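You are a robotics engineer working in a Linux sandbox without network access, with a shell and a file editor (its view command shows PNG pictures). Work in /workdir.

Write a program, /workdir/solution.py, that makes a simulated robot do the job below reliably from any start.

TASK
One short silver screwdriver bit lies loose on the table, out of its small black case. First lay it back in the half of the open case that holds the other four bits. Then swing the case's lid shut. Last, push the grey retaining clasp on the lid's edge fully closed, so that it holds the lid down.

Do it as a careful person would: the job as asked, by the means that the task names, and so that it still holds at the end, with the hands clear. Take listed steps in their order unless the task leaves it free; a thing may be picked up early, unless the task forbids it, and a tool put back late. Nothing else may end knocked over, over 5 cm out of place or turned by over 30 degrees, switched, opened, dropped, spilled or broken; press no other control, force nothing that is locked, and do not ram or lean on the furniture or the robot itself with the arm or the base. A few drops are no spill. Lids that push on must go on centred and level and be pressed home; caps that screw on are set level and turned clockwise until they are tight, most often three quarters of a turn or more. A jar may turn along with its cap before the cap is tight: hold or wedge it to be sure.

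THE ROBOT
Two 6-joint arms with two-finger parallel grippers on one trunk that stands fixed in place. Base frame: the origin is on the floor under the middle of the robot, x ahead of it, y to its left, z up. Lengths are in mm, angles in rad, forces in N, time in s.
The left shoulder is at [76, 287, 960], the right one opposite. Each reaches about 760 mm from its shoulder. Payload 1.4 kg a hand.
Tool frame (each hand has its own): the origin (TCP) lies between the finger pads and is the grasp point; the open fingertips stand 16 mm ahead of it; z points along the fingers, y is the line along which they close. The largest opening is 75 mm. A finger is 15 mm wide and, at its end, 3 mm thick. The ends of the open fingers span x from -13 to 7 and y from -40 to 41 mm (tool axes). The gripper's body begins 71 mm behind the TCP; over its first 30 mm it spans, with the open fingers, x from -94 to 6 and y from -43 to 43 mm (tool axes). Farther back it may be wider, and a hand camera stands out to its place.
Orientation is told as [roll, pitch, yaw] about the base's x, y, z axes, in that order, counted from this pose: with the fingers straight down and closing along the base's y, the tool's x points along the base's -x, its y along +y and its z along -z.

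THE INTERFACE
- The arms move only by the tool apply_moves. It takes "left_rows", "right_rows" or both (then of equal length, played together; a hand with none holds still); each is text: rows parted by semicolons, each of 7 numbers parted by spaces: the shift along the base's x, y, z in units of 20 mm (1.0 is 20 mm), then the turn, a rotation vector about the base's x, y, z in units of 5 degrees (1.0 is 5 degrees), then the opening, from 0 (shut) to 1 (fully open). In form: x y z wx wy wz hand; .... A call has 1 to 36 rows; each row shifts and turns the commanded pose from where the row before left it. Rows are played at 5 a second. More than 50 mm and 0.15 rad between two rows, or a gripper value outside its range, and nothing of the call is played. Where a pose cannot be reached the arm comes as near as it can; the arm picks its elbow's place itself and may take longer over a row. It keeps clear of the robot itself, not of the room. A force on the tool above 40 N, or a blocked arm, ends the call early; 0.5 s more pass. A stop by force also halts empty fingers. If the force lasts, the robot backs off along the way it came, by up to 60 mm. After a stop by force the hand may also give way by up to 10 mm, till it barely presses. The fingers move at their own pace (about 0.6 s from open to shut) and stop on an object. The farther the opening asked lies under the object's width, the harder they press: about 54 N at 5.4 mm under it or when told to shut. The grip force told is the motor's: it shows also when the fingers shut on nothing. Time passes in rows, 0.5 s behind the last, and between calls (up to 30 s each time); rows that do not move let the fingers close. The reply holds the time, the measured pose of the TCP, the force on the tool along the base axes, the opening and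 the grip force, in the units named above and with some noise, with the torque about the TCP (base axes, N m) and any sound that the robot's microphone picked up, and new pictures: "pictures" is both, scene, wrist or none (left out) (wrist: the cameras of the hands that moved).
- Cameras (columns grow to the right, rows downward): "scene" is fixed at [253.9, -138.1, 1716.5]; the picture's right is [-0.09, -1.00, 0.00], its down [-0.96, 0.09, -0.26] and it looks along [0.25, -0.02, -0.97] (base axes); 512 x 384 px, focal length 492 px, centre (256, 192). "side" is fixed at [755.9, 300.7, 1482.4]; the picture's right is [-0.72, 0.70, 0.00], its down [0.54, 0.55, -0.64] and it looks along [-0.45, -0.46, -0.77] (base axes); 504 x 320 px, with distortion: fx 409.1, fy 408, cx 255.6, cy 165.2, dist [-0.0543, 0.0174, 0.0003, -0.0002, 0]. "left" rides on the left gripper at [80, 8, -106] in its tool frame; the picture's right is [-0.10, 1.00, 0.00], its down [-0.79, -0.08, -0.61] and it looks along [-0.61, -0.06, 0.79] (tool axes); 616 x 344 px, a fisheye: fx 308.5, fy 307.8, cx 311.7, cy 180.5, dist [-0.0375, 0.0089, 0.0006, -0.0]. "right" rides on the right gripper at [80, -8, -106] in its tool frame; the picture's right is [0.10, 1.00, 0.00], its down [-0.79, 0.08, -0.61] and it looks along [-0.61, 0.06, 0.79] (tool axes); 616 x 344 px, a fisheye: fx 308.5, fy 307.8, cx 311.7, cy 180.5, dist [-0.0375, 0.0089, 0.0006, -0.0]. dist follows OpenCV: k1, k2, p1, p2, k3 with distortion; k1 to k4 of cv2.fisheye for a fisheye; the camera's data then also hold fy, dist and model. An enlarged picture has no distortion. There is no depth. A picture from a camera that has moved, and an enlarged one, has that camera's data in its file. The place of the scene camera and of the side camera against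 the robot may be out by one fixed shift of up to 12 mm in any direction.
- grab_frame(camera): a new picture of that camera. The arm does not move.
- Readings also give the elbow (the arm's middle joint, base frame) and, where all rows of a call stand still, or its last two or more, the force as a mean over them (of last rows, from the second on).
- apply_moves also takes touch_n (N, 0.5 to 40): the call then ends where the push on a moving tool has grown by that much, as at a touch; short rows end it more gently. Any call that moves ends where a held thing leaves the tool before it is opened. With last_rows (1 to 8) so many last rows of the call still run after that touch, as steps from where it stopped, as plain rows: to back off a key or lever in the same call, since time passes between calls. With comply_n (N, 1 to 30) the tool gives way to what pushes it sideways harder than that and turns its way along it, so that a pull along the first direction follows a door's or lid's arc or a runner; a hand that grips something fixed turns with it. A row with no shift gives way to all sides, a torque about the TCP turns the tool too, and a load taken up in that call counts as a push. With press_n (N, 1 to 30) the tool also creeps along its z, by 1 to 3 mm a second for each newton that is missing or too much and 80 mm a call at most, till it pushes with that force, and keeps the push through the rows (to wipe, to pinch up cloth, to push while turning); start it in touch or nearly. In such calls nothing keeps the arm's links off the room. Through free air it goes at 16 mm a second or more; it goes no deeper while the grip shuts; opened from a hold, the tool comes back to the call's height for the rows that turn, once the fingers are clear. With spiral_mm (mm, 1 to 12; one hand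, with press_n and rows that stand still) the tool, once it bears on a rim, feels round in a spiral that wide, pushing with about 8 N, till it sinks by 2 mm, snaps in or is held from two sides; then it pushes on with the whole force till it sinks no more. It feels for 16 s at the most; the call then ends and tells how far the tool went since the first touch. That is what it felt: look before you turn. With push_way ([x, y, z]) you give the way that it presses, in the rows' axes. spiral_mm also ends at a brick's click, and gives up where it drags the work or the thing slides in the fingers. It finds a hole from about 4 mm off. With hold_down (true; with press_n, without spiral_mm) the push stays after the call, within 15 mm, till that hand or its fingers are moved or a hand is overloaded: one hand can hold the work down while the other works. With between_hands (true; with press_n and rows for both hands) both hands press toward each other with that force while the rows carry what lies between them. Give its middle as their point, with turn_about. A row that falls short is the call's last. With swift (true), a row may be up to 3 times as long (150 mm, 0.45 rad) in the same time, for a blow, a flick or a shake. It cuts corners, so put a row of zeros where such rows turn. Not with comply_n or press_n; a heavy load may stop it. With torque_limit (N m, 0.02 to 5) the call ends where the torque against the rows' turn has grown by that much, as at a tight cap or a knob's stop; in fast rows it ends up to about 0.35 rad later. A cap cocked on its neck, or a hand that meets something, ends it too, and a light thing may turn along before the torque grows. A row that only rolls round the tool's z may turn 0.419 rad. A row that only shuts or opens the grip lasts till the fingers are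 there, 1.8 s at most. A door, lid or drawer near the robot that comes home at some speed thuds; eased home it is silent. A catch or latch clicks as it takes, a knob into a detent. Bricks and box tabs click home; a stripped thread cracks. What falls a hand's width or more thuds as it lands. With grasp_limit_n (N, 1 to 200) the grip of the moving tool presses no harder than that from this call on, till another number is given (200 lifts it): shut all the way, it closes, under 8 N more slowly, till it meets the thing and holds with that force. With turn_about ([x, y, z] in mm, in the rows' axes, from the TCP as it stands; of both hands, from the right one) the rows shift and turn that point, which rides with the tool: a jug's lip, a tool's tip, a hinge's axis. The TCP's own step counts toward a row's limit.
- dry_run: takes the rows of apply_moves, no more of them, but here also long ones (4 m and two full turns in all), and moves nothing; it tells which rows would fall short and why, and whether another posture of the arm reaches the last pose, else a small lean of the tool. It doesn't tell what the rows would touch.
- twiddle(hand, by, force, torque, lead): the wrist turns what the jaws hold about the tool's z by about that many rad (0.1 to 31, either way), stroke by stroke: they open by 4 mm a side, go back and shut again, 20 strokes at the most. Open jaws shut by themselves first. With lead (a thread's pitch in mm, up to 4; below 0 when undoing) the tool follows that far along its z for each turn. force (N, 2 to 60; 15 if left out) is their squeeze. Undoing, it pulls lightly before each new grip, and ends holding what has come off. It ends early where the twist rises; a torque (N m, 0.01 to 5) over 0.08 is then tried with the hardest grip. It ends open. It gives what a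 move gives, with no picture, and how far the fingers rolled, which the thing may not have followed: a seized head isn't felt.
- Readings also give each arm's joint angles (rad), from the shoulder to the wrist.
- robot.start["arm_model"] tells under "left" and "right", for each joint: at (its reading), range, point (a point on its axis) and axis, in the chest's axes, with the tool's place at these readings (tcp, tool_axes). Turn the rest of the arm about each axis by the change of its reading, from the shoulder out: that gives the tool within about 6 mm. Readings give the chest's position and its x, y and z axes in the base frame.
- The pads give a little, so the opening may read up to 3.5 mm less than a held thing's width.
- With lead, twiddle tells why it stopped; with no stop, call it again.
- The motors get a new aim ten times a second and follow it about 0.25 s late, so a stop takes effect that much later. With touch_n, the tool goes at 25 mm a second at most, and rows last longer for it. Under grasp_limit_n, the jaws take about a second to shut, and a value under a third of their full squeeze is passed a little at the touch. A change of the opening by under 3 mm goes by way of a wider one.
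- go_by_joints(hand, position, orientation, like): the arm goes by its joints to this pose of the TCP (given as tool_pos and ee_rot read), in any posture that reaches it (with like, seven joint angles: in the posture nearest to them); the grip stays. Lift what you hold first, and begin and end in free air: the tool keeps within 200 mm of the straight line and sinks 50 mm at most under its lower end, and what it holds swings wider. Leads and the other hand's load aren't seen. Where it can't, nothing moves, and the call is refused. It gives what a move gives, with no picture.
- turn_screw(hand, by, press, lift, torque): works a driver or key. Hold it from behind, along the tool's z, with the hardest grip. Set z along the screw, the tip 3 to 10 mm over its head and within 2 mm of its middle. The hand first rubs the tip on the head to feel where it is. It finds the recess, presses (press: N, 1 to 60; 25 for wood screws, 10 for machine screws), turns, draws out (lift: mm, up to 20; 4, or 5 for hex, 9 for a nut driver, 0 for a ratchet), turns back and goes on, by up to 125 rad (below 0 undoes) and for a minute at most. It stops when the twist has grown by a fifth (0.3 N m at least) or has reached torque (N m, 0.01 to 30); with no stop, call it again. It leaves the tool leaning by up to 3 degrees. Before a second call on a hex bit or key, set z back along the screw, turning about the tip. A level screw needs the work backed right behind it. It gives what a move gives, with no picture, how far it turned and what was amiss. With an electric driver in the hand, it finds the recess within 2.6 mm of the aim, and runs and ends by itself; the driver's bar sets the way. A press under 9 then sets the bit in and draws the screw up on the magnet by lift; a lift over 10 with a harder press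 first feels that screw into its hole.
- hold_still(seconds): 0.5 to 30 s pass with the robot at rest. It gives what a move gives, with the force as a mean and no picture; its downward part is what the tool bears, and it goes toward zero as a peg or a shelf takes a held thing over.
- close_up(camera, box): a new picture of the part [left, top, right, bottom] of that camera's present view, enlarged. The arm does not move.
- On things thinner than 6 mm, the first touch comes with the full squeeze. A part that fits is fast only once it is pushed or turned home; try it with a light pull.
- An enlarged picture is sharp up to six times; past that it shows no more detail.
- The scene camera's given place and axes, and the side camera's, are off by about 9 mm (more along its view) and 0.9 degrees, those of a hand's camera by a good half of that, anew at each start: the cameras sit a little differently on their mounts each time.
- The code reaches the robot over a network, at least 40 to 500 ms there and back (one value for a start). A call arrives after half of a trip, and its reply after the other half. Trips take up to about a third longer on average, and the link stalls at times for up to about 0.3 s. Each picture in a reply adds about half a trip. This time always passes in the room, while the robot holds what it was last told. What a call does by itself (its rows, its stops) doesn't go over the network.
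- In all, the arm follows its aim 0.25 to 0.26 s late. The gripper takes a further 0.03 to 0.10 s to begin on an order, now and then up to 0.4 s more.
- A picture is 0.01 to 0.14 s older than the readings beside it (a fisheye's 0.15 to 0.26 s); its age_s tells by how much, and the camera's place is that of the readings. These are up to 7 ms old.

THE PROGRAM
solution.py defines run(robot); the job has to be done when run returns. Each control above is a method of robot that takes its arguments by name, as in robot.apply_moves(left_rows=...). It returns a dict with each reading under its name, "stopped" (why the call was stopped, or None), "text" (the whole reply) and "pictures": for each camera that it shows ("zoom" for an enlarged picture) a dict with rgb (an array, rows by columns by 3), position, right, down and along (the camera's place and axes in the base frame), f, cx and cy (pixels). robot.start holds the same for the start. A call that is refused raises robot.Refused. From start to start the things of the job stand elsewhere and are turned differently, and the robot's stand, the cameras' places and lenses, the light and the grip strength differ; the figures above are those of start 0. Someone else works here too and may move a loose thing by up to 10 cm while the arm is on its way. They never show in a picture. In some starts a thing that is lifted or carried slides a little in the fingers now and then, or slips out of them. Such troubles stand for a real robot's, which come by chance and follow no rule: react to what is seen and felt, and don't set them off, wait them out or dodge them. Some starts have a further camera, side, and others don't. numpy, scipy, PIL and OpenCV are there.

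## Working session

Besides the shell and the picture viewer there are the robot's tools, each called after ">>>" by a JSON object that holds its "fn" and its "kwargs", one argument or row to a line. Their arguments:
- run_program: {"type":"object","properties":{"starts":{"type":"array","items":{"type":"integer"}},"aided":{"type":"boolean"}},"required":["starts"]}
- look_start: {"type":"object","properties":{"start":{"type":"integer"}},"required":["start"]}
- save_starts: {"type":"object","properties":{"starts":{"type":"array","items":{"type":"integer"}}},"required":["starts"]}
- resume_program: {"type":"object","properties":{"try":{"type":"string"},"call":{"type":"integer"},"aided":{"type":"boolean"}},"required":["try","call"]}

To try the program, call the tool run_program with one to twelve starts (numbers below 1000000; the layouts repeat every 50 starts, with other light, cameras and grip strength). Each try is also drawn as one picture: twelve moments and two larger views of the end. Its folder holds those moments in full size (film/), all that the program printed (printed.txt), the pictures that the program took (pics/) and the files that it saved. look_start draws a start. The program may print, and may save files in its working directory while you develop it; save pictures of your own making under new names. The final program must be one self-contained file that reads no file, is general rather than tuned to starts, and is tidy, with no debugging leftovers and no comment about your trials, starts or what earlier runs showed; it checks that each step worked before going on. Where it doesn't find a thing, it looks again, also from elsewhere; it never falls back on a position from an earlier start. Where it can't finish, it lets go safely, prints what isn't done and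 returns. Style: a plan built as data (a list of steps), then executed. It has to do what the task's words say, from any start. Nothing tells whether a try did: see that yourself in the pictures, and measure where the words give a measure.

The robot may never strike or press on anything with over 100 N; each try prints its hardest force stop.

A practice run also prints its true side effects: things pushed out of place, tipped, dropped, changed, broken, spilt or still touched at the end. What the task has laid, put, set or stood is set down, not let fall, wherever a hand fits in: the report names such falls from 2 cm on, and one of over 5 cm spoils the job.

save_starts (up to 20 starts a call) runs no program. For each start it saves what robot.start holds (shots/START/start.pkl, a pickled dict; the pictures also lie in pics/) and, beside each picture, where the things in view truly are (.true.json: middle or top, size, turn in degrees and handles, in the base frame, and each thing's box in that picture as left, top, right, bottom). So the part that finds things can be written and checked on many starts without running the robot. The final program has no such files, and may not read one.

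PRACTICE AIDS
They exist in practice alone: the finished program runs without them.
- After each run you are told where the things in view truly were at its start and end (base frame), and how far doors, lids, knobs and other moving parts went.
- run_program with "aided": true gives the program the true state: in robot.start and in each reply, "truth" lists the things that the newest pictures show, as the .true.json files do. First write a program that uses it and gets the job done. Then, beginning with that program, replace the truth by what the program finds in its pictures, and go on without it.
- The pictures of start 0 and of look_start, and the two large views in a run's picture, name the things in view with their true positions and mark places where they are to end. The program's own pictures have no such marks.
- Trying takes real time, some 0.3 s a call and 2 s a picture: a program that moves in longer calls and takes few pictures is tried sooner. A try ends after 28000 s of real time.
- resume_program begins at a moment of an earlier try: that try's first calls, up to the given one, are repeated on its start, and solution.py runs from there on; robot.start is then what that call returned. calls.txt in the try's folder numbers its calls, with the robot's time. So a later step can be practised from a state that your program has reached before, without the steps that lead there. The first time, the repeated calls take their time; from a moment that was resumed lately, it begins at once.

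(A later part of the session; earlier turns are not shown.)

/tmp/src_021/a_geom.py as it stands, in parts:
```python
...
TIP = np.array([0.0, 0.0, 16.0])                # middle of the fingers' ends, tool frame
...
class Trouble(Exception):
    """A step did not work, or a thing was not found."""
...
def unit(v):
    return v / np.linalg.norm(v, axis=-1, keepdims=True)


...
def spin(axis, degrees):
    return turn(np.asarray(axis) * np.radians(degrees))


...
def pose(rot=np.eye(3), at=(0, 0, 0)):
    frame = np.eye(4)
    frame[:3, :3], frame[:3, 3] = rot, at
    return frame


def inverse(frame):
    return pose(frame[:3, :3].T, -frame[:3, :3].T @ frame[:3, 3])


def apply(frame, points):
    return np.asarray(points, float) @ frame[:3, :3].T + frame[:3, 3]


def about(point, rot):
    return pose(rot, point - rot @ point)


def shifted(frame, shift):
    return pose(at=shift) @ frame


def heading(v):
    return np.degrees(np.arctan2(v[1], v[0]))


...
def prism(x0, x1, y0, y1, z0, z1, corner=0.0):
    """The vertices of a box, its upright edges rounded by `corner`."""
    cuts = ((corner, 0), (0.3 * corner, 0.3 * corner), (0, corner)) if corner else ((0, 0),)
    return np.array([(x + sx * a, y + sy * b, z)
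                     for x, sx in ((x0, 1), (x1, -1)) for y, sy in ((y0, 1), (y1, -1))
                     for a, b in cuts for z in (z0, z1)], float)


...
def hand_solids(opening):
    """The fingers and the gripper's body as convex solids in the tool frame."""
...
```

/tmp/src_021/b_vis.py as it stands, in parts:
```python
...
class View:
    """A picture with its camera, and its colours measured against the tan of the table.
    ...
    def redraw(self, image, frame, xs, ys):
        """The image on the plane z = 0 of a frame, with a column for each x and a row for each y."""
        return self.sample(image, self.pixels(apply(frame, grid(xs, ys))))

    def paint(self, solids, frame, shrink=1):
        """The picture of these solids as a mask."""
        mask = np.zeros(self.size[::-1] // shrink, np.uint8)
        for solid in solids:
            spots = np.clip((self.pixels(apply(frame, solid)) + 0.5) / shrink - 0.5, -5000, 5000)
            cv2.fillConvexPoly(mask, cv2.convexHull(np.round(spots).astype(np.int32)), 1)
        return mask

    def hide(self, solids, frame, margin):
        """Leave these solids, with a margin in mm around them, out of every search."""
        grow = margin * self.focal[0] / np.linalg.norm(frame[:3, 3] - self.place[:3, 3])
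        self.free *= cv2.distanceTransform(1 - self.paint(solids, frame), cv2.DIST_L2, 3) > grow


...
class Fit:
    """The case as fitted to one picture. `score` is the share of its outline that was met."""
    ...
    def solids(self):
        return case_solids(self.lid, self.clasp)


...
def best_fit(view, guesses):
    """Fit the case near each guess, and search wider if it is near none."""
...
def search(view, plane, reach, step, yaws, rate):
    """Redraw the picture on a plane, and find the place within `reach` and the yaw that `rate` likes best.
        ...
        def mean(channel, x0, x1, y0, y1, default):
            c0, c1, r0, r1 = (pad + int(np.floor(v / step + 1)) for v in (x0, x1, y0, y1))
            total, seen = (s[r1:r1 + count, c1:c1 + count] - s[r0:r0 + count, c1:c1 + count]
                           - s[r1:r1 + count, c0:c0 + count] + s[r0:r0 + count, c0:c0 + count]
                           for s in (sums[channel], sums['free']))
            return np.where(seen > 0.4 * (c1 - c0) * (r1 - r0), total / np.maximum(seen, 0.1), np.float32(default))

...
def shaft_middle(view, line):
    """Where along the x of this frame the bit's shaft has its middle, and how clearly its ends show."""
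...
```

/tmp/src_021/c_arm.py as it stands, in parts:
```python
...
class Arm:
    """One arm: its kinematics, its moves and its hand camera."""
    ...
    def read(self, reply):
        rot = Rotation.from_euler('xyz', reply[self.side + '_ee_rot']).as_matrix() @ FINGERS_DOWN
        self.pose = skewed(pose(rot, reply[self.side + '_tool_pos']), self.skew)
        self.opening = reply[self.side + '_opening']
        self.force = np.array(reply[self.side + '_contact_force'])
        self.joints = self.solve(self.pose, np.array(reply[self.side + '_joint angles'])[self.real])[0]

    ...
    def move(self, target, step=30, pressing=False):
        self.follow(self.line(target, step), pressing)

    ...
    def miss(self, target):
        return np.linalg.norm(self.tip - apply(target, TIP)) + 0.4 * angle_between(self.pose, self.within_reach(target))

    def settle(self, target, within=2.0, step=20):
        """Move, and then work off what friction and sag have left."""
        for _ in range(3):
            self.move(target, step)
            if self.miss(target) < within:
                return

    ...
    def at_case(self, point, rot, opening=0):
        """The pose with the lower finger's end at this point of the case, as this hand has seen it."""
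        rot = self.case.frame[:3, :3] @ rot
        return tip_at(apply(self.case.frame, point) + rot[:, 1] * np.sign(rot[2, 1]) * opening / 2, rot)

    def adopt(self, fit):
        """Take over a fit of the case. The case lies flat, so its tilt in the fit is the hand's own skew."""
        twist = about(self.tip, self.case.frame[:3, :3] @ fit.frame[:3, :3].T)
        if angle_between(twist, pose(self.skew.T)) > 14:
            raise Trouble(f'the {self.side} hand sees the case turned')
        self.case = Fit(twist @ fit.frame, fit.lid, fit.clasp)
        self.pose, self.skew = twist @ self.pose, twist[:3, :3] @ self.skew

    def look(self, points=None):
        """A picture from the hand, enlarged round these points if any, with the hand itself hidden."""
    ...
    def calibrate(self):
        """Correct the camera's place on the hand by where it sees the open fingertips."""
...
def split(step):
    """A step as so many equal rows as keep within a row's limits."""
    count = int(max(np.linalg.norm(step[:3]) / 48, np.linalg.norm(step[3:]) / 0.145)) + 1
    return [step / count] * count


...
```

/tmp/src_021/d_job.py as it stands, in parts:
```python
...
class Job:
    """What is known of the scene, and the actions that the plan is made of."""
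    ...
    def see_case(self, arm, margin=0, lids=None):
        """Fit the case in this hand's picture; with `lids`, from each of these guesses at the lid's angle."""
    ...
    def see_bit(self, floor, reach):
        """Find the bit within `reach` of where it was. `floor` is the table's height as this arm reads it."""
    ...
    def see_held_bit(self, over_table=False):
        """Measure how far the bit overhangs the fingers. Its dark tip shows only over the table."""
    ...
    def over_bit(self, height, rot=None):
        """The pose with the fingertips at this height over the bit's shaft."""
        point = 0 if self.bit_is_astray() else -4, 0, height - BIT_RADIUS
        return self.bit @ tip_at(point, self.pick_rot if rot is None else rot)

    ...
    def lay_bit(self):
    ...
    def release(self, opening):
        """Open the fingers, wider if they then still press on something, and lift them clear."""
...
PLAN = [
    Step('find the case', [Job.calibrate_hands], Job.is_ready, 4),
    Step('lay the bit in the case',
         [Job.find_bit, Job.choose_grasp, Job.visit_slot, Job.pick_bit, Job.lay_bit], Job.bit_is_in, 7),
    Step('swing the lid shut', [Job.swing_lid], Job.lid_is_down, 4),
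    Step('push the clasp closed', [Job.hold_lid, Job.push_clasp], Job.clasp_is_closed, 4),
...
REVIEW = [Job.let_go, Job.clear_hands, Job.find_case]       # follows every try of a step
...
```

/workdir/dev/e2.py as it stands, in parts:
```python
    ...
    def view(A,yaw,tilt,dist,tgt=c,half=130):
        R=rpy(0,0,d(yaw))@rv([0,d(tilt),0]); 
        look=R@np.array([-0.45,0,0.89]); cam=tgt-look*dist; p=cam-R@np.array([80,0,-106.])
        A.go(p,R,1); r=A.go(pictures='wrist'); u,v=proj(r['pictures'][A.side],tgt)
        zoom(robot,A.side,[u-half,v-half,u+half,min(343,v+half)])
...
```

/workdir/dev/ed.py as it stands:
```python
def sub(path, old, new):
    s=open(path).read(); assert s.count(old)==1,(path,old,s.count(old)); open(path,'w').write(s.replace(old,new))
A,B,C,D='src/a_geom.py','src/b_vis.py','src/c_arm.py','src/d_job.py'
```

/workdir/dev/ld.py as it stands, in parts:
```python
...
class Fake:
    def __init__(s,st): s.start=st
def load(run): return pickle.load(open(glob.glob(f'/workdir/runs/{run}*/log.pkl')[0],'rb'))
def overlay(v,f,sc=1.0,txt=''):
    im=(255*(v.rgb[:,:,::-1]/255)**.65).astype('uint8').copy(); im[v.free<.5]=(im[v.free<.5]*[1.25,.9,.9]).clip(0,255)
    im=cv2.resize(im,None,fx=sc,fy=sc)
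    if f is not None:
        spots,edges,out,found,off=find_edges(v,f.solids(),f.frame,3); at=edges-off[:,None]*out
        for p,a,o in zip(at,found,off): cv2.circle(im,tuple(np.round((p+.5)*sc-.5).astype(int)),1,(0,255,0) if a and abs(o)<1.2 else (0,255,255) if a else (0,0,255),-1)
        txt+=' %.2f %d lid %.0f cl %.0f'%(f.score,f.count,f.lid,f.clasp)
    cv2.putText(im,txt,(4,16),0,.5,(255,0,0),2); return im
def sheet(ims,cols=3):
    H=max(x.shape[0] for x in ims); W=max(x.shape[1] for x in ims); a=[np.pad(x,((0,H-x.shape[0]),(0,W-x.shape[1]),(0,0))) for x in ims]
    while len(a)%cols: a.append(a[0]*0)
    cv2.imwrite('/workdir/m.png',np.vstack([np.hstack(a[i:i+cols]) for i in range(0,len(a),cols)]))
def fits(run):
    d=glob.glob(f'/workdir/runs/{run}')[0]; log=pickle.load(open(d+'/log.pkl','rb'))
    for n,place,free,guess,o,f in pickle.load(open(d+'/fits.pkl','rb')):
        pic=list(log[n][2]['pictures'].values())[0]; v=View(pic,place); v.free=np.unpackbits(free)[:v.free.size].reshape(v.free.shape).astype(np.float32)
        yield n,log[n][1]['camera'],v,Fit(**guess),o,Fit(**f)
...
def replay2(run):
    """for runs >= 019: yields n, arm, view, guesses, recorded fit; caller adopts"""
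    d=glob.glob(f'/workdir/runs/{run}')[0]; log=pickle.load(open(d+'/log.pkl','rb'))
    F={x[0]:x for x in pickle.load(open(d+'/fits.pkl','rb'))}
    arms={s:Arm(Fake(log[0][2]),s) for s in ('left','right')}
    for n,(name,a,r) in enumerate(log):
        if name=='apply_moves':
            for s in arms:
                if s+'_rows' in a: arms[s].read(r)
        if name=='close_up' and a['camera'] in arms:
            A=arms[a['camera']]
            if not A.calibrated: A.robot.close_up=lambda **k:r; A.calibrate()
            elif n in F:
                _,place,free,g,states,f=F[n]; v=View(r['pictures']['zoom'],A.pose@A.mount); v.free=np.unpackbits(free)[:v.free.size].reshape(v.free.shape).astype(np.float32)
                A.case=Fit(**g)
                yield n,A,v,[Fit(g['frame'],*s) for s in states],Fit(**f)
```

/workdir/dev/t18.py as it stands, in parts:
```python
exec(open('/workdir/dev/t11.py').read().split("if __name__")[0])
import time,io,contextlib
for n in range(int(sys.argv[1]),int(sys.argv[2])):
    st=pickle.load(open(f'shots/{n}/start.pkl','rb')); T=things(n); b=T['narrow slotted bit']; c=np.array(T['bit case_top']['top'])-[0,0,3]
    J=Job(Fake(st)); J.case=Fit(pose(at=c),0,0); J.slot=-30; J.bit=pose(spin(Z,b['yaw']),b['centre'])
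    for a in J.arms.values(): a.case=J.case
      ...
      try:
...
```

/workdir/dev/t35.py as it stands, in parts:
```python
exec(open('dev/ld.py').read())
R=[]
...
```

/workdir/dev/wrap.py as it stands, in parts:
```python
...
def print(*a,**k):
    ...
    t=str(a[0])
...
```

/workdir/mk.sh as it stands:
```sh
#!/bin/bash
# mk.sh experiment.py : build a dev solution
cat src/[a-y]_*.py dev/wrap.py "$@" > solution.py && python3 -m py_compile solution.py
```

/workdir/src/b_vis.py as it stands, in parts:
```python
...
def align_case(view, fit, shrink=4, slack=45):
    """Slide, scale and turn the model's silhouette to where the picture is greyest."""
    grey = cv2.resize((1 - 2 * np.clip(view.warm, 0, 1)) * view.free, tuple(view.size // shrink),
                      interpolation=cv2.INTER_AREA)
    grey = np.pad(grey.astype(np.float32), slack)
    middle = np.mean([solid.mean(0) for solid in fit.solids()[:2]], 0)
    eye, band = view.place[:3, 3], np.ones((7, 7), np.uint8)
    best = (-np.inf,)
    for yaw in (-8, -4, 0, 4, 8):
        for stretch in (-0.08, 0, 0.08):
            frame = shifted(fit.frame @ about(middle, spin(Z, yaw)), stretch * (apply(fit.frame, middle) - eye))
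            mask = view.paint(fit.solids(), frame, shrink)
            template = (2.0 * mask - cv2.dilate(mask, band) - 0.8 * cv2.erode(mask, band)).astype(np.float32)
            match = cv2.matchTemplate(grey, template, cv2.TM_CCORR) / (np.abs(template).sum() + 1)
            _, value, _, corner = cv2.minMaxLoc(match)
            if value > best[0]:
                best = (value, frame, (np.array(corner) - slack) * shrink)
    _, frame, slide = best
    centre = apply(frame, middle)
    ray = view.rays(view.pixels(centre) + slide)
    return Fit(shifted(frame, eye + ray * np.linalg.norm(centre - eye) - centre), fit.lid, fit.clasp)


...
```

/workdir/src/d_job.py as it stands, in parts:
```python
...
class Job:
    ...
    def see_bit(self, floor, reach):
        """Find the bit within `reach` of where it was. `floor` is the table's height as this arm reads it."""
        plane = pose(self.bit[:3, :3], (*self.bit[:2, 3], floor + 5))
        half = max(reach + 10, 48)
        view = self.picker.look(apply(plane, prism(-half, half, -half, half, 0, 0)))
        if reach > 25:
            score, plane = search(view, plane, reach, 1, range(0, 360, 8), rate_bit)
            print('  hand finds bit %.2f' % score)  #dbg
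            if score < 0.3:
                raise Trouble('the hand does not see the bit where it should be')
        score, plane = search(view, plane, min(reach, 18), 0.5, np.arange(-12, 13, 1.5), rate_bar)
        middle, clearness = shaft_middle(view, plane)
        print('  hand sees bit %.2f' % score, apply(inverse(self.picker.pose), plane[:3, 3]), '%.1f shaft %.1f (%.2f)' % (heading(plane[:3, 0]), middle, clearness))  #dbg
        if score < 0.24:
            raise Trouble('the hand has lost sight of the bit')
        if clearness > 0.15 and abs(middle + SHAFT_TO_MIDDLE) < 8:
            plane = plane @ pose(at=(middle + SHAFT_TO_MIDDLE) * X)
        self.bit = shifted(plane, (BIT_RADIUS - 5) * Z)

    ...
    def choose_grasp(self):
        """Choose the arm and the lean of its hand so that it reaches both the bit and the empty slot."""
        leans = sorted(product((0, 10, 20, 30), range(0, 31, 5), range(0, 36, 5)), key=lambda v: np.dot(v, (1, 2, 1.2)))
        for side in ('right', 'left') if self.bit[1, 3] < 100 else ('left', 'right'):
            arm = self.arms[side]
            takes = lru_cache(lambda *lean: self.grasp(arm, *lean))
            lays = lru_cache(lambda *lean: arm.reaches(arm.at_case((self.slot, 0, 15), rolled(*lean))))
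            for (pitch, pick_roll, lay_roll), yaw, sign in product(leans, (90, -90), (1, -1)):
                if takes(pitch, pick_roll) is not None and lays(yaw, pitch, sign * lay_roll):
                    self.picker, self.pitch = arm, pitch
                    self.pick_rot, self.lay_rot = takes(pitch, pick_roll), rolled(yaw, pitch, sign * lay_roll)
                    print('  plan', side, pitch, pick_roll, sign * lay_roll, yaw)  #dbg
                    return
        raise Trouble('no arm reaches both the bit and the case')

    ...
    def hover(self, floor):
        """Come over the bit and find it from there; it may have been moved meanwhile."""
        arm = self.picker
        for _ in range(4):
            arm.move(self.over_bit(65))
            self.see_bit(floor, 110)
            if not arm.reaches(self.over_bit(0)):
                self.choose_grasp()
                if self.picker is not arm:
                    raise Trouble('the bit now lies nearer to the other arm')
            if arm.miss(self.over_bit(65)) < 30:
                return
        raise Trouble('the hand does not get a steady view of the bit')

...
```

```bash
cd /workdir; cut -c1-150 runs/021_start132/dbg.txt | head -60; echo; grep -B6 -A3 "^lay the" runs/021_start13[789]/dbg.txt | cut -c15-160
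```

```text
STEP find the case
  case scene [0.69]
  fit 1.00 260 lid 0 clasp -2 [541.   55.4 786.5] yaw 0
  new shaft 0.15 None
STEP lay the bit in the case
  bit scene 0.74 [417.5  -3.1 803.2] 80.0
  plan right 30 0 -5 90
  right sees 0.99 203 lid 0 clasp -15 tip [-44.7   3.   58.4] skew [ 1.7  0.2 -3.6]
  right sees 0.98 182 lid 0 clasp -15 tip [-29.9  -0.4  51.5] skew [ 1.4  0.4 -3.4]
  hand finds bit 0.24
lay the bit in the case: the hand does not see the bit where it should be
  fit 1.00 260 lid 0 clasp -2 [541.   55.4 786.4] yaw 0
  new shaft 0.15 None
STEP lay the bit in the case
  bit scene 0.74 [417.5  -3.1 803.2] 80.0
  plan right 10 0 -25 90
  right sees 0.95 173 lid 0 clasp 1 tip [-35.2   2.6  55.6] skew [ 2.9 -1.  -3.6]
  hand finds bit 0.34
  hand sees bit 0.58 [ 4.3  3.9 70.8] 78.0 shaft -6.0 (0.65)
  hand sees bit 0.18 [-6.9 13.6 37. ] 70.5 shaft 2.9 (0.18)
lay the bit in the case: the hand has lost sight of the bit
  fit 1.00 260 lid 0 clasp -2 [541.   55.4 786.4] yaw 0
  new shaft 0.15 None
STEP lay the bit in the case
  bit scene 0.62 [436.3  86.5 803.2] 80.0
  plan right 30 0 -15 90
  right sees 0.97 185 lid 0 clasp 1 tip [-28.1  -2.6  59.7] skew [ 1.9  0.1 -3.5]
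  hand finds bit 0.03
lay the bit in the case: the hand does not see the bit where it should be
  fit 1.00 260 lid 0 clasp -2 [541.   55.4 786.5] yaw 0
  new shaft 0.15 None
STEP lay the bit in the case
  bit scene 0.62 [436.3  86.5 803.2] 80.0
  plan right 30 0 -10 90
  right sees 0.98 188 lid 0 clasp 1 tip [-34.9  -2.7  58.5] skew [ 1.6  0.2 -3.5]
  hand finds bit 0.29
lay the bit in the case: the hand does not see the bit where it should be
  fit 1.00 260 lid 0 clasp -2 [541.   55.4 786.5] yaw 0
  new shaft 0.15 None
STEP lay the bit in the case
  bit scene 0.62 [436.3  86.5 803.2] 80.0
  plan right 30 0 -10 90
  right sees 0.98 189 lid 0 clasp 0 tip [-34.6  -1.8  59.4] skew [ 1.8  0.1 -3.6]
  hand finds bit 0.11
lay the bit in the case: the hand does not see the bit where it should be
  fit 1.00 260 lid 0 clasp -2 [541.   55.4 786.4] yaw 0
  new shaft 0.15 None
STEP lay the bit in the case
  bit scene 0.62 [436.3  86.5 803.2] 80.0
  plan right 30 0 -10 90
  right sees 0.93 185 lid 0 clasp -15 tip [-30.   -0.7  63.1] skew [ 1.8  0.2 -3.5]
  hand finds bit -0.16
lay the bit in the case: the hand does not see the bit where it should be
  fit 1.00 260 lid 0 clasp -2 [541.   55.4 786.4] yaw 0
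  new shaft 0.15 None
STEP lay the bit in the case
  bit scene 0.62 [436.3  86.5 803.2] 80.0
  plan right 30 0 -10 90
  right sees 0.99 186 lid 0 clasp 1 tip [-31.9  -1.7  56.5] skew [ 1.7  0.2 -3.5]
  hand finds bit -0.11

137/dbg.txt-  plan right 10 0 0 90
137/dbg.txt-  right sees 1.00 168 lid 0 clasp -0 tip [-37.9 -14.1  50.6] skew [-2.6  2.3 -1.3]
137/dbg.txt-  right sees 1.00 172 lid 0 clasp 0 tip [-28.3  -2.8  48.6] skew [-2.8  2.3 -1.6]
137/dbg.txt-  hand finds bit 0.98
137/dbg.txt-  hand sees bit 0.68 [ 5.2 -6.3 74.6] -120.0 shaft -8.2 (0.75)
137/dbg.txt-  hand sees bit 0.17 [ 0.  15.8 37.5] -130.5 shaft 14.5 (0.11)
137/dbg.txt:lay the bit in the case: the hand has lost sight of the bit
137/dbg.txt-  fit 1.00 264 lid 0 clasp -0 [495.5  -4.3 791.1] yaw -1
137/dbg.txt-  new shaft 0.15 None
137/dbg.txt-STEP lay the bit in the case

138/dbg.txt-STEP lay the bit in the case
138/dbg.txt-  bit scene 0.60 [ 496.3 -236.4  803.2] 59.99999999999999
138/dbg.txt-  plan right 0 0 -5 90
138/dbg.txt-  right sees 0.88 189 lid 0 clasp -3 tip [-54.5  -2.   54.2] skew [0.1 0.6 2.3]
138/dbg.txt-  right sees 0.79 137 lid 0 clasp 0 tip [-34.1   1.1  47.9] skew [-0.1  0.8  2.7]
138/dbg.txt-  hand finds bit 0.13
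138/dbg.txt:lay the bit in the case: the hand does not see the bit where it should be
138/dbg.txt-  fit 0.97 278 lid 0 clasp -3 [475.8  -3.  789.7] yaw 0
138/dbg.txt-  new shaft 0.15 None
138/dbg.txt-STEP lay the bit in the case

139/dbg.txt-  fit 1.00 258 lid 0 clasp 1 [490.4  81.4 804.2] yaw 1
139/dbg.txt-  new shaft 0.15 None
139/dbg.txt-STEP lay the bit in the case
139/dbg.txt-  bit scene 0.53 [ 407.7 -134.1  803.2] 109.99999999999999
139/dbg.txt-  plan right 30 0 0 90
139/dbg.txt-  right sees 0.44 108 lid 0 clasp -15 tip [-40.2  21.8  56.5] skew [ 2.2 -0.1  1.9]
139/dbg.txt:lay the bit in the case: the right hand does not see the case where it should be
139/dbg.txt-  fit 1.00 258 lid 0 clasp 1 [490.4  81.5 804.1] yaw 1
139/dbg.txt-  new shaft 0.15 None
139/dbg.txt-STEP lay the bit in the case
```

```bash
cd /workdir && cat > dev/t37.py <<'EOF'
exec(open('dev/ld.py').read())
# show hand pictures that were not case fits (bit looks)
ims=[]
for spec in sys.argv[1:]:
    run,rng=spec.split(':'); a0,a1=map(int,rng.split('-'))
    d=glob.glob(f'/workdir/runs/{run}')[0]; log=pickle.load(open(d+'/log.pkl','rb')); F={x[0] for x in pickle.load(open(d+'/fits.pkl','rb'))}
    for n,(name,a,r) in enumerate(log):
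        if name=='close_up' and a['camera'] in('left','right') and n not in F and a0<=n<=a1:
            im=(255*(r['pictures']['zoom']['rgb'][:,:,::-1]/255)**.8).astype('uint8'); sc=400/max(im.shape[:2]); im=cv2.resize(im,None,fx=sc,fy=sc,interpolation=cv2.INTER_AREA)
            cv2.putText(im,'%s %d %s'%(run[-3:],n,a['box']),(4,16),0,.45,(255,0,0),1); ims.append(im)
sheet(ims,3)
EOF
python3 dev/t37.py 021_start132:8-70 021_start138:8-16
```

```text
(no output)
```

View /workdir/m.png

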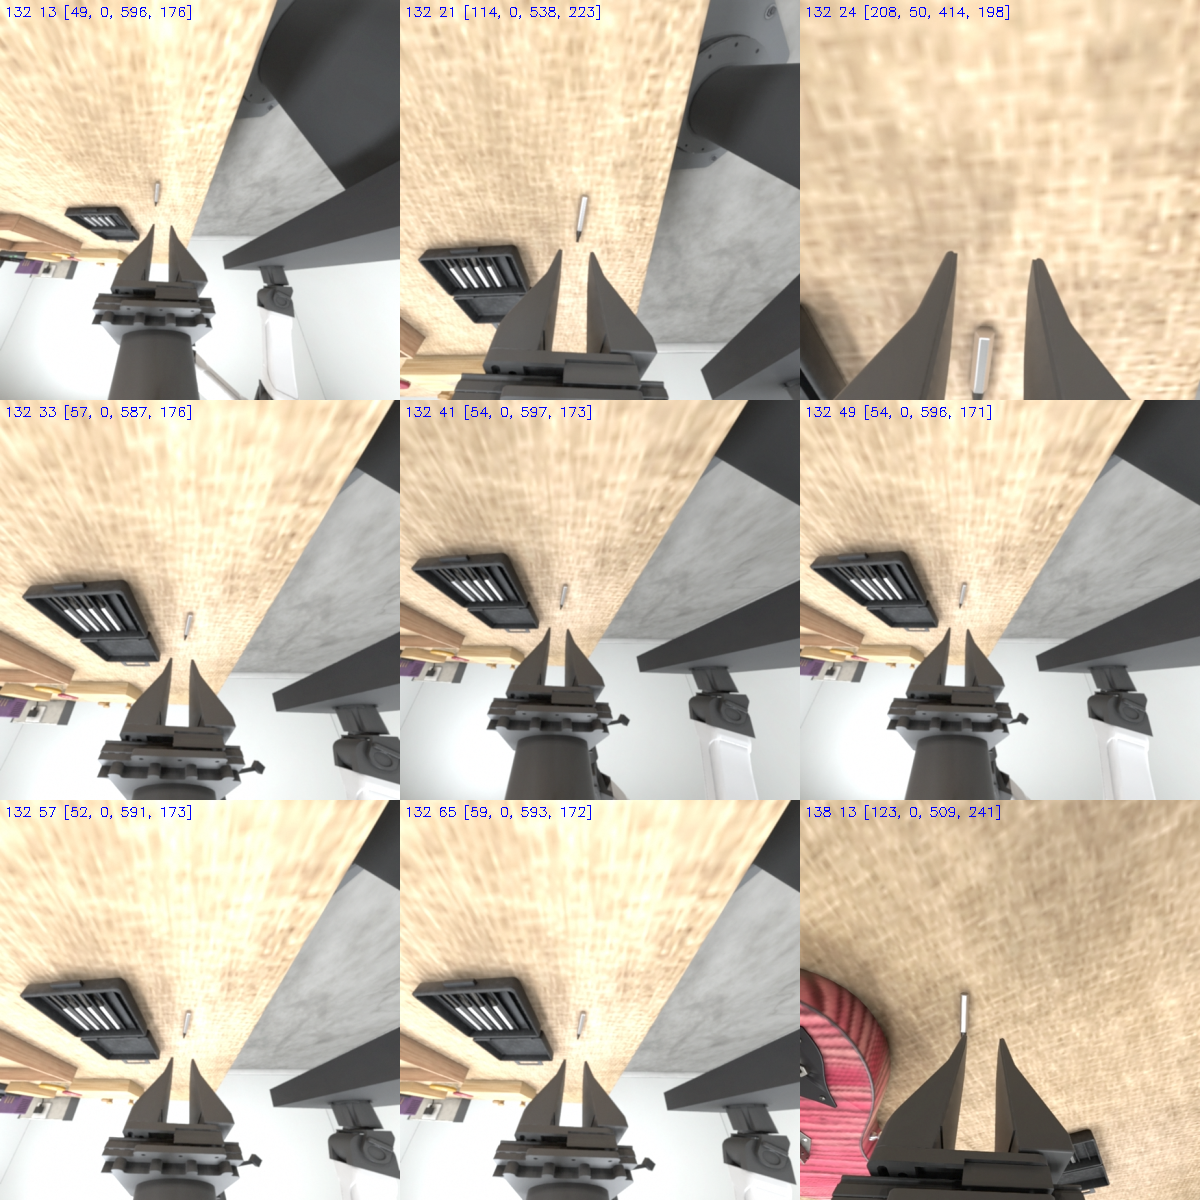

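```bash
cd /workdir && cat > dev/t38.py <<'EOF'
exec(open('dev/ld.py').read())
# collect hand pictures of the bit on the table, with camera poses, from runs >= 019
out=[]
for d in sorted(glob.glob('/workdir/runs/0[12][0-9]_*')):
    if int(d.split('/')[-1][:3])<19: continue
    log=pickle.load(open(d+'/log.pkl','rb')); F={x[0]:x for x in pickle.load(open(d+'/fits.pkl','rb'))}
    arms={s:Arm(Fake(log[0][2]),s) for s in ('left','right')}; floor=800
    for n,(name,a,r) in enumerate(log):
        if name=='apply_moves':
            for s in arms:
                if s+'_rows' in a: arms[s].read(r)
        if name=='close_up' and a['camera'] in arms:
            A=arms[a['camera']]
            if not A.calibrated: A.robot.close_up=lambda **k:r; A.calibrate()
            elif n in F:
                g,f=Fit(**F[n][3]),Fit(**F[n][5]); A.case=g
                if f.score>=.5 and f.count>=50:
                    try: A.adopt(f); floor=A.case.frame[2,3]
                    except Trouble: pass
            elif A.opening>12:
                out.append((d.split('/')[-1],n,r['pictures']['zoom'],A.pose.copy(),A.pose@A.mount,A.opening,floor))
pickle.dump(out,open('/tmp/bitlooks.pkl','wb')); print(len(out),sum(apply(o[3],TIP)[2]-o[6]>45 for o in out))
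EOF
python3 dev/t38.py
cat > dev/t39.py <<'EOF'
exec(open('dev/ld.py').read())
L=pickle.load(open('/tmp/bitlooks.pkl','rb')); ims=[]; S=[]
for name,n,pic,P,cam,op,floor in L:
    tip=apply(P,TIP)
    if tip[2]-floor<45: continue
    v=View(pic,cam); v.hide(hand_solids(op),P,2.5)
    y=P[:3,1]; plane=pose(spin(Z,heading(y)-90),(*tip[:2],floor+5))
    s0,p0=search(v,plane,50,1,range(0,360,8),rate_bit)
    s1,p1=search(v,plane,50,1,range(-32,33,4),rate_bar)
    s2,p2=search(v,p1,6,.5,np.arange(-6,7,1.5),rate_bar)
    d=np.linalg.norm(p0[:3,3]-p2[:3,3]); S.append((s0,s1,s2,d))
    if d>5 or s2<.45 or s0<.35:
        print(name,n,'bit %.2f bar %.2f %.2f d %.1f'%(s0,s1,s2,d),apply(inverse(plane),p2[:3,3])[:2])
        ax=np.arange(-80,80,.6); im=np.dstack([v.redraw(v.rgb[:,:,k]*(.4+.6*v.free),plane,ax,ax) for k in (2,1,0)]).astype('uint8').copy()
        for p,c in ((p0,(0,0,255)),(p2,(0,255,0))):
            for e in (-25,25): cv2.circle(im,tuple(((apply(inverse(plane)@p,(e,0,0))[:2]+80)/.6).astype(int).tolist()),3,c,1)
        cv2.putText(im,'%s %d %.2f %.2f'%(name[-3:],n,s0,s2),(4,16),0,.45,(255,0,0),1); ims.append(im)
print((100*np.percentile(S,[0,10,50,90],axis=0)).T); sheet(ims,5)
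EOF
python3 dev/t39.py
```

```text
96 39
019_start113 11 bit 0.72 bar 0.37 0.44 d 3.0 [ 9.  -3.5]
020_start121 13 bit 0.20 bar 0.21 0.31 d 16.2 [-46.9  29.2]
021_start132 13 bit 0.26 bar 0.33 0.40 d 3.7 [ -4.3 -11.2]
021_start132 21 bit 0.34 bar 0.48 0.58 d 3.7 [4.7 3.2]
021_start132 33 bit 0.03 bar 0.32 0.40 d 41.5 [5.4 5.1]
021_start132 41 bit 0.31 bar 0.35 0.42 d 4.5 [-0.5  3. ]
021_start132 49 bit 0.11 bar 0.34 0.40 d 5.6 [-2.5  1.9]
021_start132 57 bit -0.22 bar 0.29 0.36 d 14.6 [1.  2.5]
021_start132 65 bit -0.12 bar 0.32 0.38 d 40.5 [1.5 4. ]
021_start138 13 bit 0.12 bar 0.34 0.38 d 5.5 [ -0.5 -18. ]
[[-21.7  11.9  79.6  92.4]
 [ 21.3  32.9  51.3  60.4]
 [ 31.3  39.3  58.9  71.3]
 [ 11.7  60.5 141.4 744. ]]
```

View /workdir/m.png

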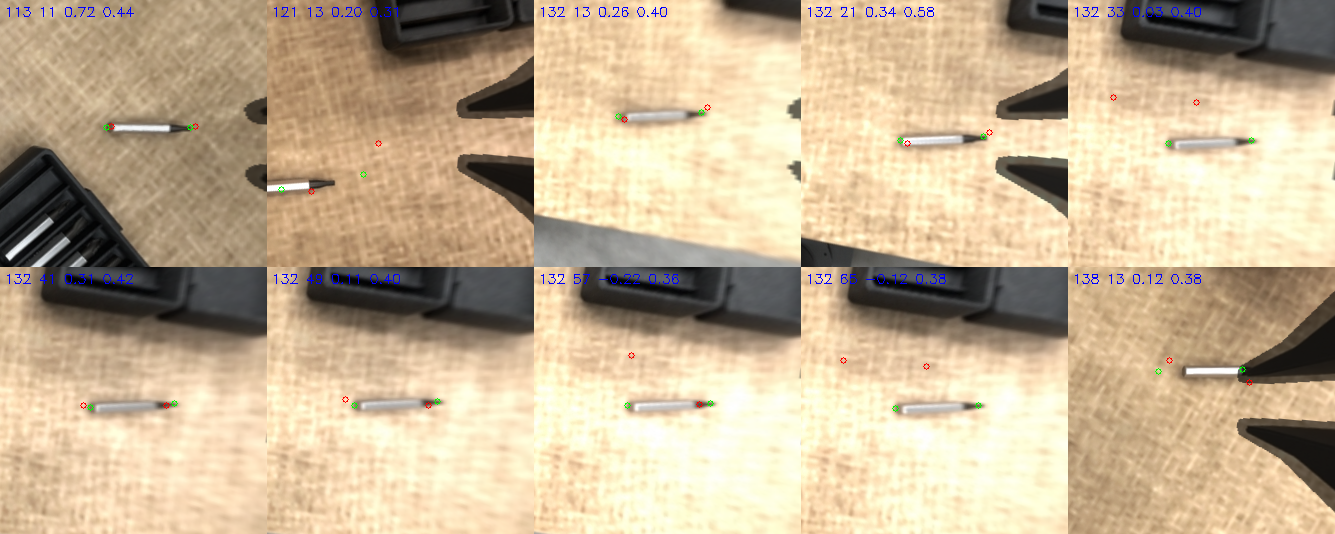

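```bash
cd /workdir && cat > dev/t40.py <<'EOF'
exec(open('dev/ld.py').read())
L=pickle.load(open('/tmp/bitlooks.pkl','rb')); S=[]
for name,n,pic,P,cam,op,floor in L:
    tip=apply(P,TIP)
    if tip[2]-floor<45: continue
    v=View(pic,cam); v.hide(hand_solids(op),P,2.5)
    plane=pose(spin(Z,heading(P[:3,1])-90),(*tip[:2],floor+5))
    p1=search(v,plane,50,1,range(-32,33,4),rate_bar)[1]
    for off in ((0,68,0),(0,-68,0)):
        p=search(v,p1@pose(at=off),50,1,range(-32,33,4),rate_bar)[1]; s,p=search(v,p,6,.5,np.arange(-6,7,1.5),rate_bar)
        S.append(s)
        if s>.2: print(name,n,'%.2f'%s,p[:2,3],apply(inverse(p1),p[:3,3])[:2])
print(100*np.percentile(S,[50,80,90,100]))
EOF
python3 dev/t40.py; python3 - <<'EOF'
exec(open('dev/ld.py').read())
ims=[]
for run in ('021_start139','021_start132'):
  for n,cam,v,g,states,f in fits(run):
    if cam=='right': ims+=[overlay(v,g,.8,'guess'),overlay(v,f,.8,'fit')]; break
sheet(ims,2)
EOF
```

```text
019_start109 25 0.21 [ 654.6 -174.7] [ 28.6 -70.5]
019_start111 13 0.24 [ 369.9 -185.6] [18.9 55.9]
019_start113 11 0.26 [510.9  36.5] [-38.9  69.4]
020_start120 13 0.21 [ 350.8 -152.5] [30.3 36.2]
020_start121 13 0.30 [234.8 -66.7] [-37.7  87.4]
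020_start123 13 0.26 [ 334.6 -213. ] [-12.8  99.4]
020_start125 13 0.23 [432.5 -74. ] [43.7 45.4]
020_start126 13 0.33 [ 323.4 -182.7] [  -8.7 -108.8]
020_start126 33 0.32 [ 343.1 -109.2] [51.7 55.1]
020_start129 13 0.23 [446.7  18.7] [ 48.5 -54.1]
020_start129 27 0.26 [475.4  33.8] [  23.1 -112.5]
021_start132 57 0.20 [557.6  39.5] [ -20.3 -115.6]
021_start134 13 0.22 [ 312.2 -109. ] [34.3 44.1]
021_start136 15 0.22 [ 389.3 -177. ] [32.6 25. ]
021_start138 13 0.23 [ 491.1 -205.8] [28.6 38.4]
021_start138 13 0.33 [ 603.6 -280.5] [ 20.7 -96.4]
021_start138 21 0.36 [ 625.4 -255.9] [  37.5 -101.8]
[15.1 20.6 24.2 36.1]
```

View /workdir/m.png

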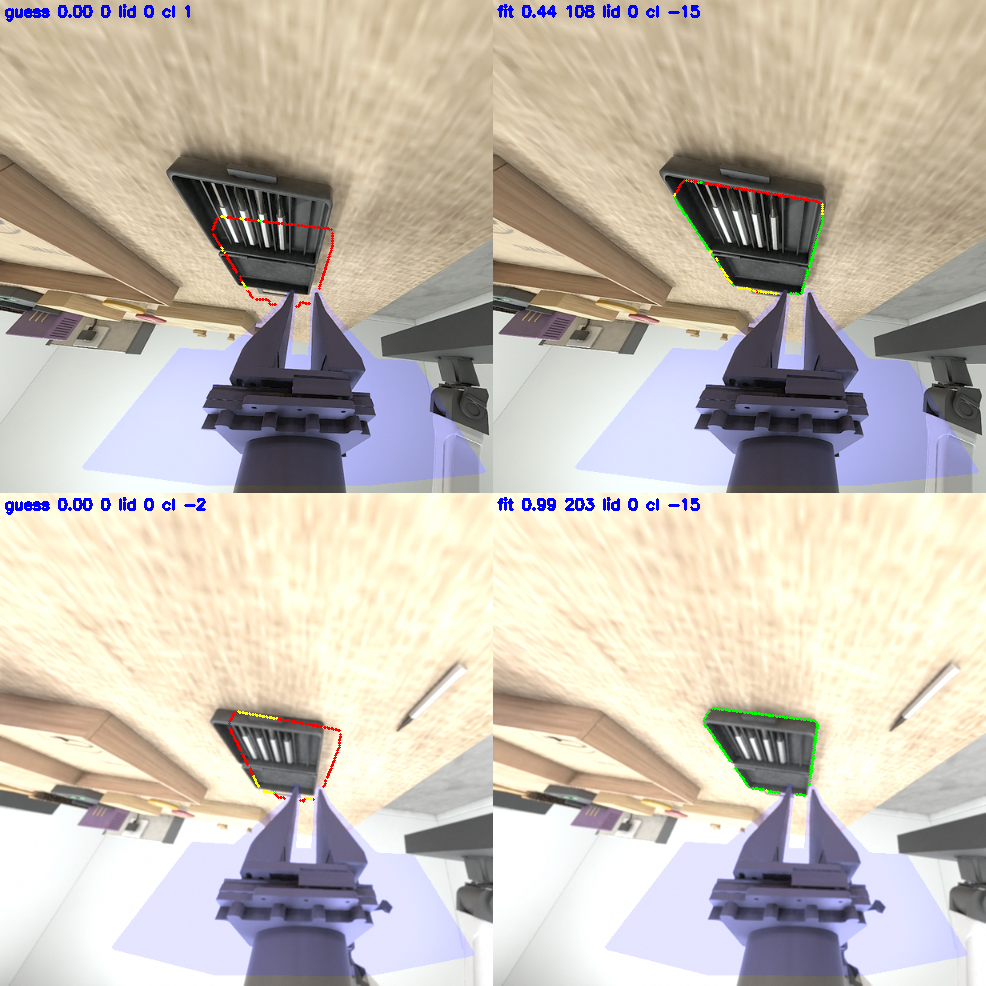

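```bash
cd /workdir && python3 - <<'EOF'
exec(open('dev/ed.py').read())
sub(B,'''    for yaw in (-8, -4, 0, 4, 8):
        for stretch in (-0.08, 0, 0.08):
            frame = shifted(fit.frame @ about(middle, spin(Z, yaw)), stretch * (apply(fit.frame, middle) - eye))
            mask = view.paint(fit.solids(), frame, shrink)
            template = (2.0 * mask - cv2.dilate(mask, band) - 0.8 * cv2.erode(mask, band)).astype(np.float32)
            match = cv2.matchTemplate(grey, template, cv2.TM_CCORR) / (np.abs(template).sum() + 1)
            _, value, _, corner = cv2.minMaxLoc(match)
            if value > best[0]:
                best = (value, frame, (np.array(corner) - slack) * shrink)
''','''    for yaw, farther in product((-8, -4, 0, 4, 8), (-32, -16, 0, 16, 32)):
        frame = shifted(fit.frame @ about(middle, spin(Z, yaw)), farther * unit(apply(fit.frame, middle) - eye))
        mask = view.paint(fit.solids(), frame, shrink)
        template = (2.0 * mask - cv2.dilate(mask, band) - 0.8 * cv2.erode(mask, band)).astype(np.float32)
        match = cv2.matchTemplate(grey, template, cv2.TM_CCORR) / (np.abs(template).sum() + 1)
        _, value, _, corner = cv2.minMaxLoc(match)
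        if value > best[0]:
            best = (value, frame, (np.array(corner) - slack) * shrink)
''')
EOF
cat > dev/t41.py <<'EOF'
exec(open('dev/ld.py').read())
# robustness of the first hand fits to guess errors
import time
rng=np.random.default_rng(int(sys.argv[2])); ok=tot=0; t=time.time()
for d in sorted(glob.glob('/workdir/runs/%s*'%sys.argv[1])):
    name=d.split('/')[-1]; seen=set(); prev=-9
    for n,cam,v,g,states,f in fits(name):
        if cam not in('left','right'): seen=set(); continue
        if cam in seen: continue
        seen.add(cam)
        ref=best_fit(v,[Fit(f.frame,f.lid,max(f.clasp,0))])
        for k in range(2):
            a=rng.uniform(0,360); sh=np.r_[(spin(Z,a)@X*25)[:2],rng.uniform(-8,8)]
            G=Fit(shifted(ref.frame@pose(spin(Z,rng.uniform(-4,4))),sh),ref.lid,ref.clasp)
            new=best_fit(v,[G]); dd=np.linalg.norm(apply(new.frame,(0,0,10))-apply(ref.frame,(0,0,10))); tot+=1; ok+=dd<4
            if dd>=4: print(name[4:],n,cam,'lid %.0f ref %.2f new %.2f d %.0f'%(ref.lid,ref.score,new.score,dd),sh)
print(ok,tot,time.time()-t)
EOF
(python3 dev/t41.py 020 1 > /tmp/a.txt &); python3 dev/t41.py 021 2 > /tmp/b.txt; sleep 15; cat /tmp/a.txt /tmp/b.txt
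```

```text
90 90 69.0578293800354
```

```bash
cd /workdir && cat > dev/t40.py <<'EOF'
exec(open('dev/ld.py').read())
L=pickle.load(open('/tmp/bitlooks.pkl','rb')); T=[]; Fa=[]
def feats(v,p):
    s,p=search(v,p,6,.5,np.arange(-6,7,1.5),rate_bar); m,c=shaft_middle(v,p)
    sides=[v.redraw(v.odd*v.free,p,np.arange(-25,26),k*np.arange(7,14)).mean() for k in (1,-1)]
    return s,c,max(sides),abs(m)
for name,n,pic,P,cam,op,floor in L:
    tip=apply(P,TIP)
    if tip[2]-floor<45: continue
    v=View(pic,cam); v.hide(hand_solids(op),P,2.5)
    plane=pose(spin(Z,heading(P[:3,1])-90),(*tip[:2],floor+5))
    p1=search(v,plane,50,1,range(-32,33,4),rate_bar)[1]; T.append(feats(v,p1))
    for off in ((0,68,0),(0,-68,0)):
        f=feats(v,search(v,p1@pose(at=off),50,1,range(-32,33,4),rate_bar)[1])
        if f[0]>.22: Fa.append(f)
np.set_printoptions(precision=2)
T=np.array(T); print(T[np.argsort(T[:,0])][:12]); print(T.min(0),T.max(0)); print(np.array(Fa))
EOF
python3 dev/t40.py
```

```text
[[ 0.31  0.16  0.09 21.75]
 [ 0.36  0.39  0.48  2.88]
 [ 0.38  0.39  0.48  2.62]
 [ 0.38  0.9   0.08  7.88]
 [ 0.4   0.38  0.26  2.38]
 [ 0.4   0.4   0.35  3.12]
 [ 0.4   0.4   0.43  3.25]
 [ 0.42  0.38  0.22  4.38]
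 [ 0.44  0.76  0.07  4.12]
 [ 0.45  0.73  0.18  4.75]
 [ 0.47  0.7   0.11  4.  ]
 [ 0.5   0.41  0.09  6.  ]]
[0.31 0.16 0.06 2.38] [ 0.77  0.96  0.48 21.75]
[[ 0.24  0.04  0.04  3.25]
 [ 0.26  0.1   0.75 18.88]
 [ 0.3   0.1   0.78  8.  ]
 [ 0.26  0.04  0.96 18.25]
 [ 0.23  0.08  0.05  3.88]
 [ 0.33  0.11  0.87  7.88]
 [ 0.32  0.02  0.66 21.12]
 [ 0.23  0.07  0.11 12.  ]
 [ 0.26  0.09  0.55 14.88]
 [ 0.22  0.11  0.05  3.25]
 [ 0.23  0.1   0.06 17.25]
 [ 0.33 -0.    1.13 40.  ]
 [ 0.36  0.09  1.2   4.5 ]]
```

```bash
cd /workdir && cat /tmp/a.txt; grep -h "hand sees bit" runs/019*/dbg.txt runs/02*/dbg.txt | sed -E 's/.*bit ([-0-9.]+) \[(.*)\].*shaft ([-0-9.]+) \((.*)\)/\1 \4 \3 [\2]/' | sort -n | awk '$1<0.42 || $2<0.3' | head -40
```

```text
134 134 96.66969299316406
0.11 0.05 -21.8 [  0.1 -12.6  37.5]
0.16 0.07 -2.5 [-6.9 12.8 41.5]
0.17 0.11 14.5 [ 0.  15.8 37.5]
0.18 0.18 2.9 [-6.9 13.6 37. ]
0.20 0.09 0.1 [-4.9 15.1 36.5]
0.28 0.43 -12.4 [-8.4 -1.5 11.3]
0.38 0.90 -7.8 [-7.2 -0.8 15.6]
0.40 0.21 -8.2 [18.7 -9.2 36.4]
```

```bash
cd /workdir && python3 - <<'EOF'
exec(open('dev/ed.py').read())
s=open(D).read()
a=s.index('        half = max(reach + 10, 48)'); b=s.index('        if clearness > 0.15 and abs(middle + SHAFT')
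s=s[:a]+'''        view = self.picker.look(apply(plane, prism(-reach - 32, reach + 32, -reach - 32, reach + 32, 0, 0)))
        if reach > 20:
            plane = search(view, plane, reach, 1, range(-32, 33, 4), rate_bar)[1]
        score, plane = search(view, plane, min(reach, 18), 0.5, np.arange(-12, 13, 1.5), rate_bar)
        middle, clearness = shaft_middle(view, plane)
        print('  hand sees bit %.2f' % score, apply(inverse(self.picker.pose), plane[:3, 3]), '%.1f shaft %.1f (%.2f)' % (heading(plane[:3, 0]), middle, clearness))  #dbg
        if score + clearness / 2 < 0.44:
            raise Trouble('the hand does not see the bit where it should be')
'''+s[b:]
open(D,'w').write(s)
sub(D,'''            arm.move(self.over_bit(65))
            self.see_bit(floor, 110)
''','''            arm.move(self.over_bit(65) @ pose(at=-12 * X))
            self.see_bit(floor, 50)
''')
sub(D,"if arm.miss(self.over_bit(65)) < 30:","if arm.miss(self.over_bit(65)) < 35:")
sub(D,'''        leans = sorted(product((0, 10, 20, 30), range(0, 31, 5), range(0, 36, 5)), key=lambda v: np.dot(v, (1, 2, 1.2)))
''','''        leans = sorted(product((0, 10, 20, 30), range(0, 31, 5), range(0, 36, 5)),
                       key=lambda lean: 0.4 * lean[0] + lean[0] ** 2 / 25 + 2 * lean[1] + 1.2 * lean[2])
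''')
EOF
./mk.sh; (python3 dev/t18.py 0 25 > /tmp/a.txt &); python3 dev/t18.py 25 50 > /tmp/b.txt; sleep 5; cat /tmp/a.txt /tmp/b.txt | sed -E 's/^[0-9]+ (\[[^]]*\]).*plan ([a-z]+ [-0-9]+ [-0-9]+ [-0-9]+ [-0-9]+).*/\1 \2/' | sort | uniq -c
```

```text
      3 [450.   0.] right 0 0 0 90
      4 [450.  50.] right 10 0 -5 90
      4 [450. -50.] right 0 0 0 90
     12 [500.   0.] right 10 0 -5 90
     10 [500.  50.] right 10 0 -15 90
      1 [500.  50.] right 20 0 -5 90
      5 [500. -50.] right 0 0 -5 90
      5 [550.   0.] right 10 0 -15 90
      2 [550.   0.] right 20 0 -10 90
      1 [550.  50.] right 10 0 -25 90
      2 [550. -50.] right 0 0 -15 90
      1 [550. -50.] right 10 0 -10 90
```

```bash
cd /workdir && cat > dev/e21.py <<'EOF'

SCEN={0:[(-61,0,0,24),(-52,0,35,30),(-20,70,10,30),(-8,0,0,24)],
      1:[(-22,0,-40,26),(-58,-25,40,26),(-10,-42,80,26),(-52,0,0,28)],
      2:[(-30,12,0,30),(-22,0,0,30),(-30,-14,0,30),(-37,0,15,30)]}
_k=[0]
def bit_truth(job):
    T=job.robot.grab_frame(camera='scene').get('truth',[])
    c=[t for t in T if t['name']=='bit case' and 'top' in t]
    o=np.array(c[0]['top'])-[0,0,3] if c else np.zeros(3)
    print('  TRUE case',o,c and c[0]['yaw'],[(t['name'][:7],(np.array(t['centre'])-o).round().tolist(),t['yaw'],t.get('tilt')) for t in T if t['name'].endswith(' bit') and (t['name'][0]=='n' or abs(t['yaw']+90)>8 or t['centre'][2]>808.5)])
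def sabotage(job):
    S=SCEN[int(abs(job.robot.start['left_tool_pos'][0])*10)%1+WHICH[len(WHICH)>1 and int(round(job.case.frame[0,3]/50))%len(WHICH)]]
    if _k[0]>=len(S): return Job.lay_bit(job)
    x,y,yaw,z=S[_k[0]]; _k[0]+=1; arm=job.picker
    arm.move(arm.at_case((np.copysign(90, job.slot), 0, 34), job.lay_rot), 20)
    job.see_held_bit(over_table=True)
    rot=spin(Z,yaw)@job.lay_rot; p=np.array([x,y,0])-job.overhang*unit(rot[:,0]*(1,1,0))
    arm.settle(arm.at_case(p+34*Z,rot)); 
    try: job.see_case(arm)
    except Trouble: pass
    arm.settle(arm.at_case(p+z*Z,rot)); print('  DROP',x,y,yaw); job.release(11)
WHICH=[0,1,2]
PLAN[1]=PLAN[1]._replace(actions=PLAN[1].actions[:-1]+[sabotage],tries=10)
PLAN[2:]=[]
REVIEW.append(bit_truth)
EOF
./mk.sh dev/e21.py
```

```text
(no output)
```

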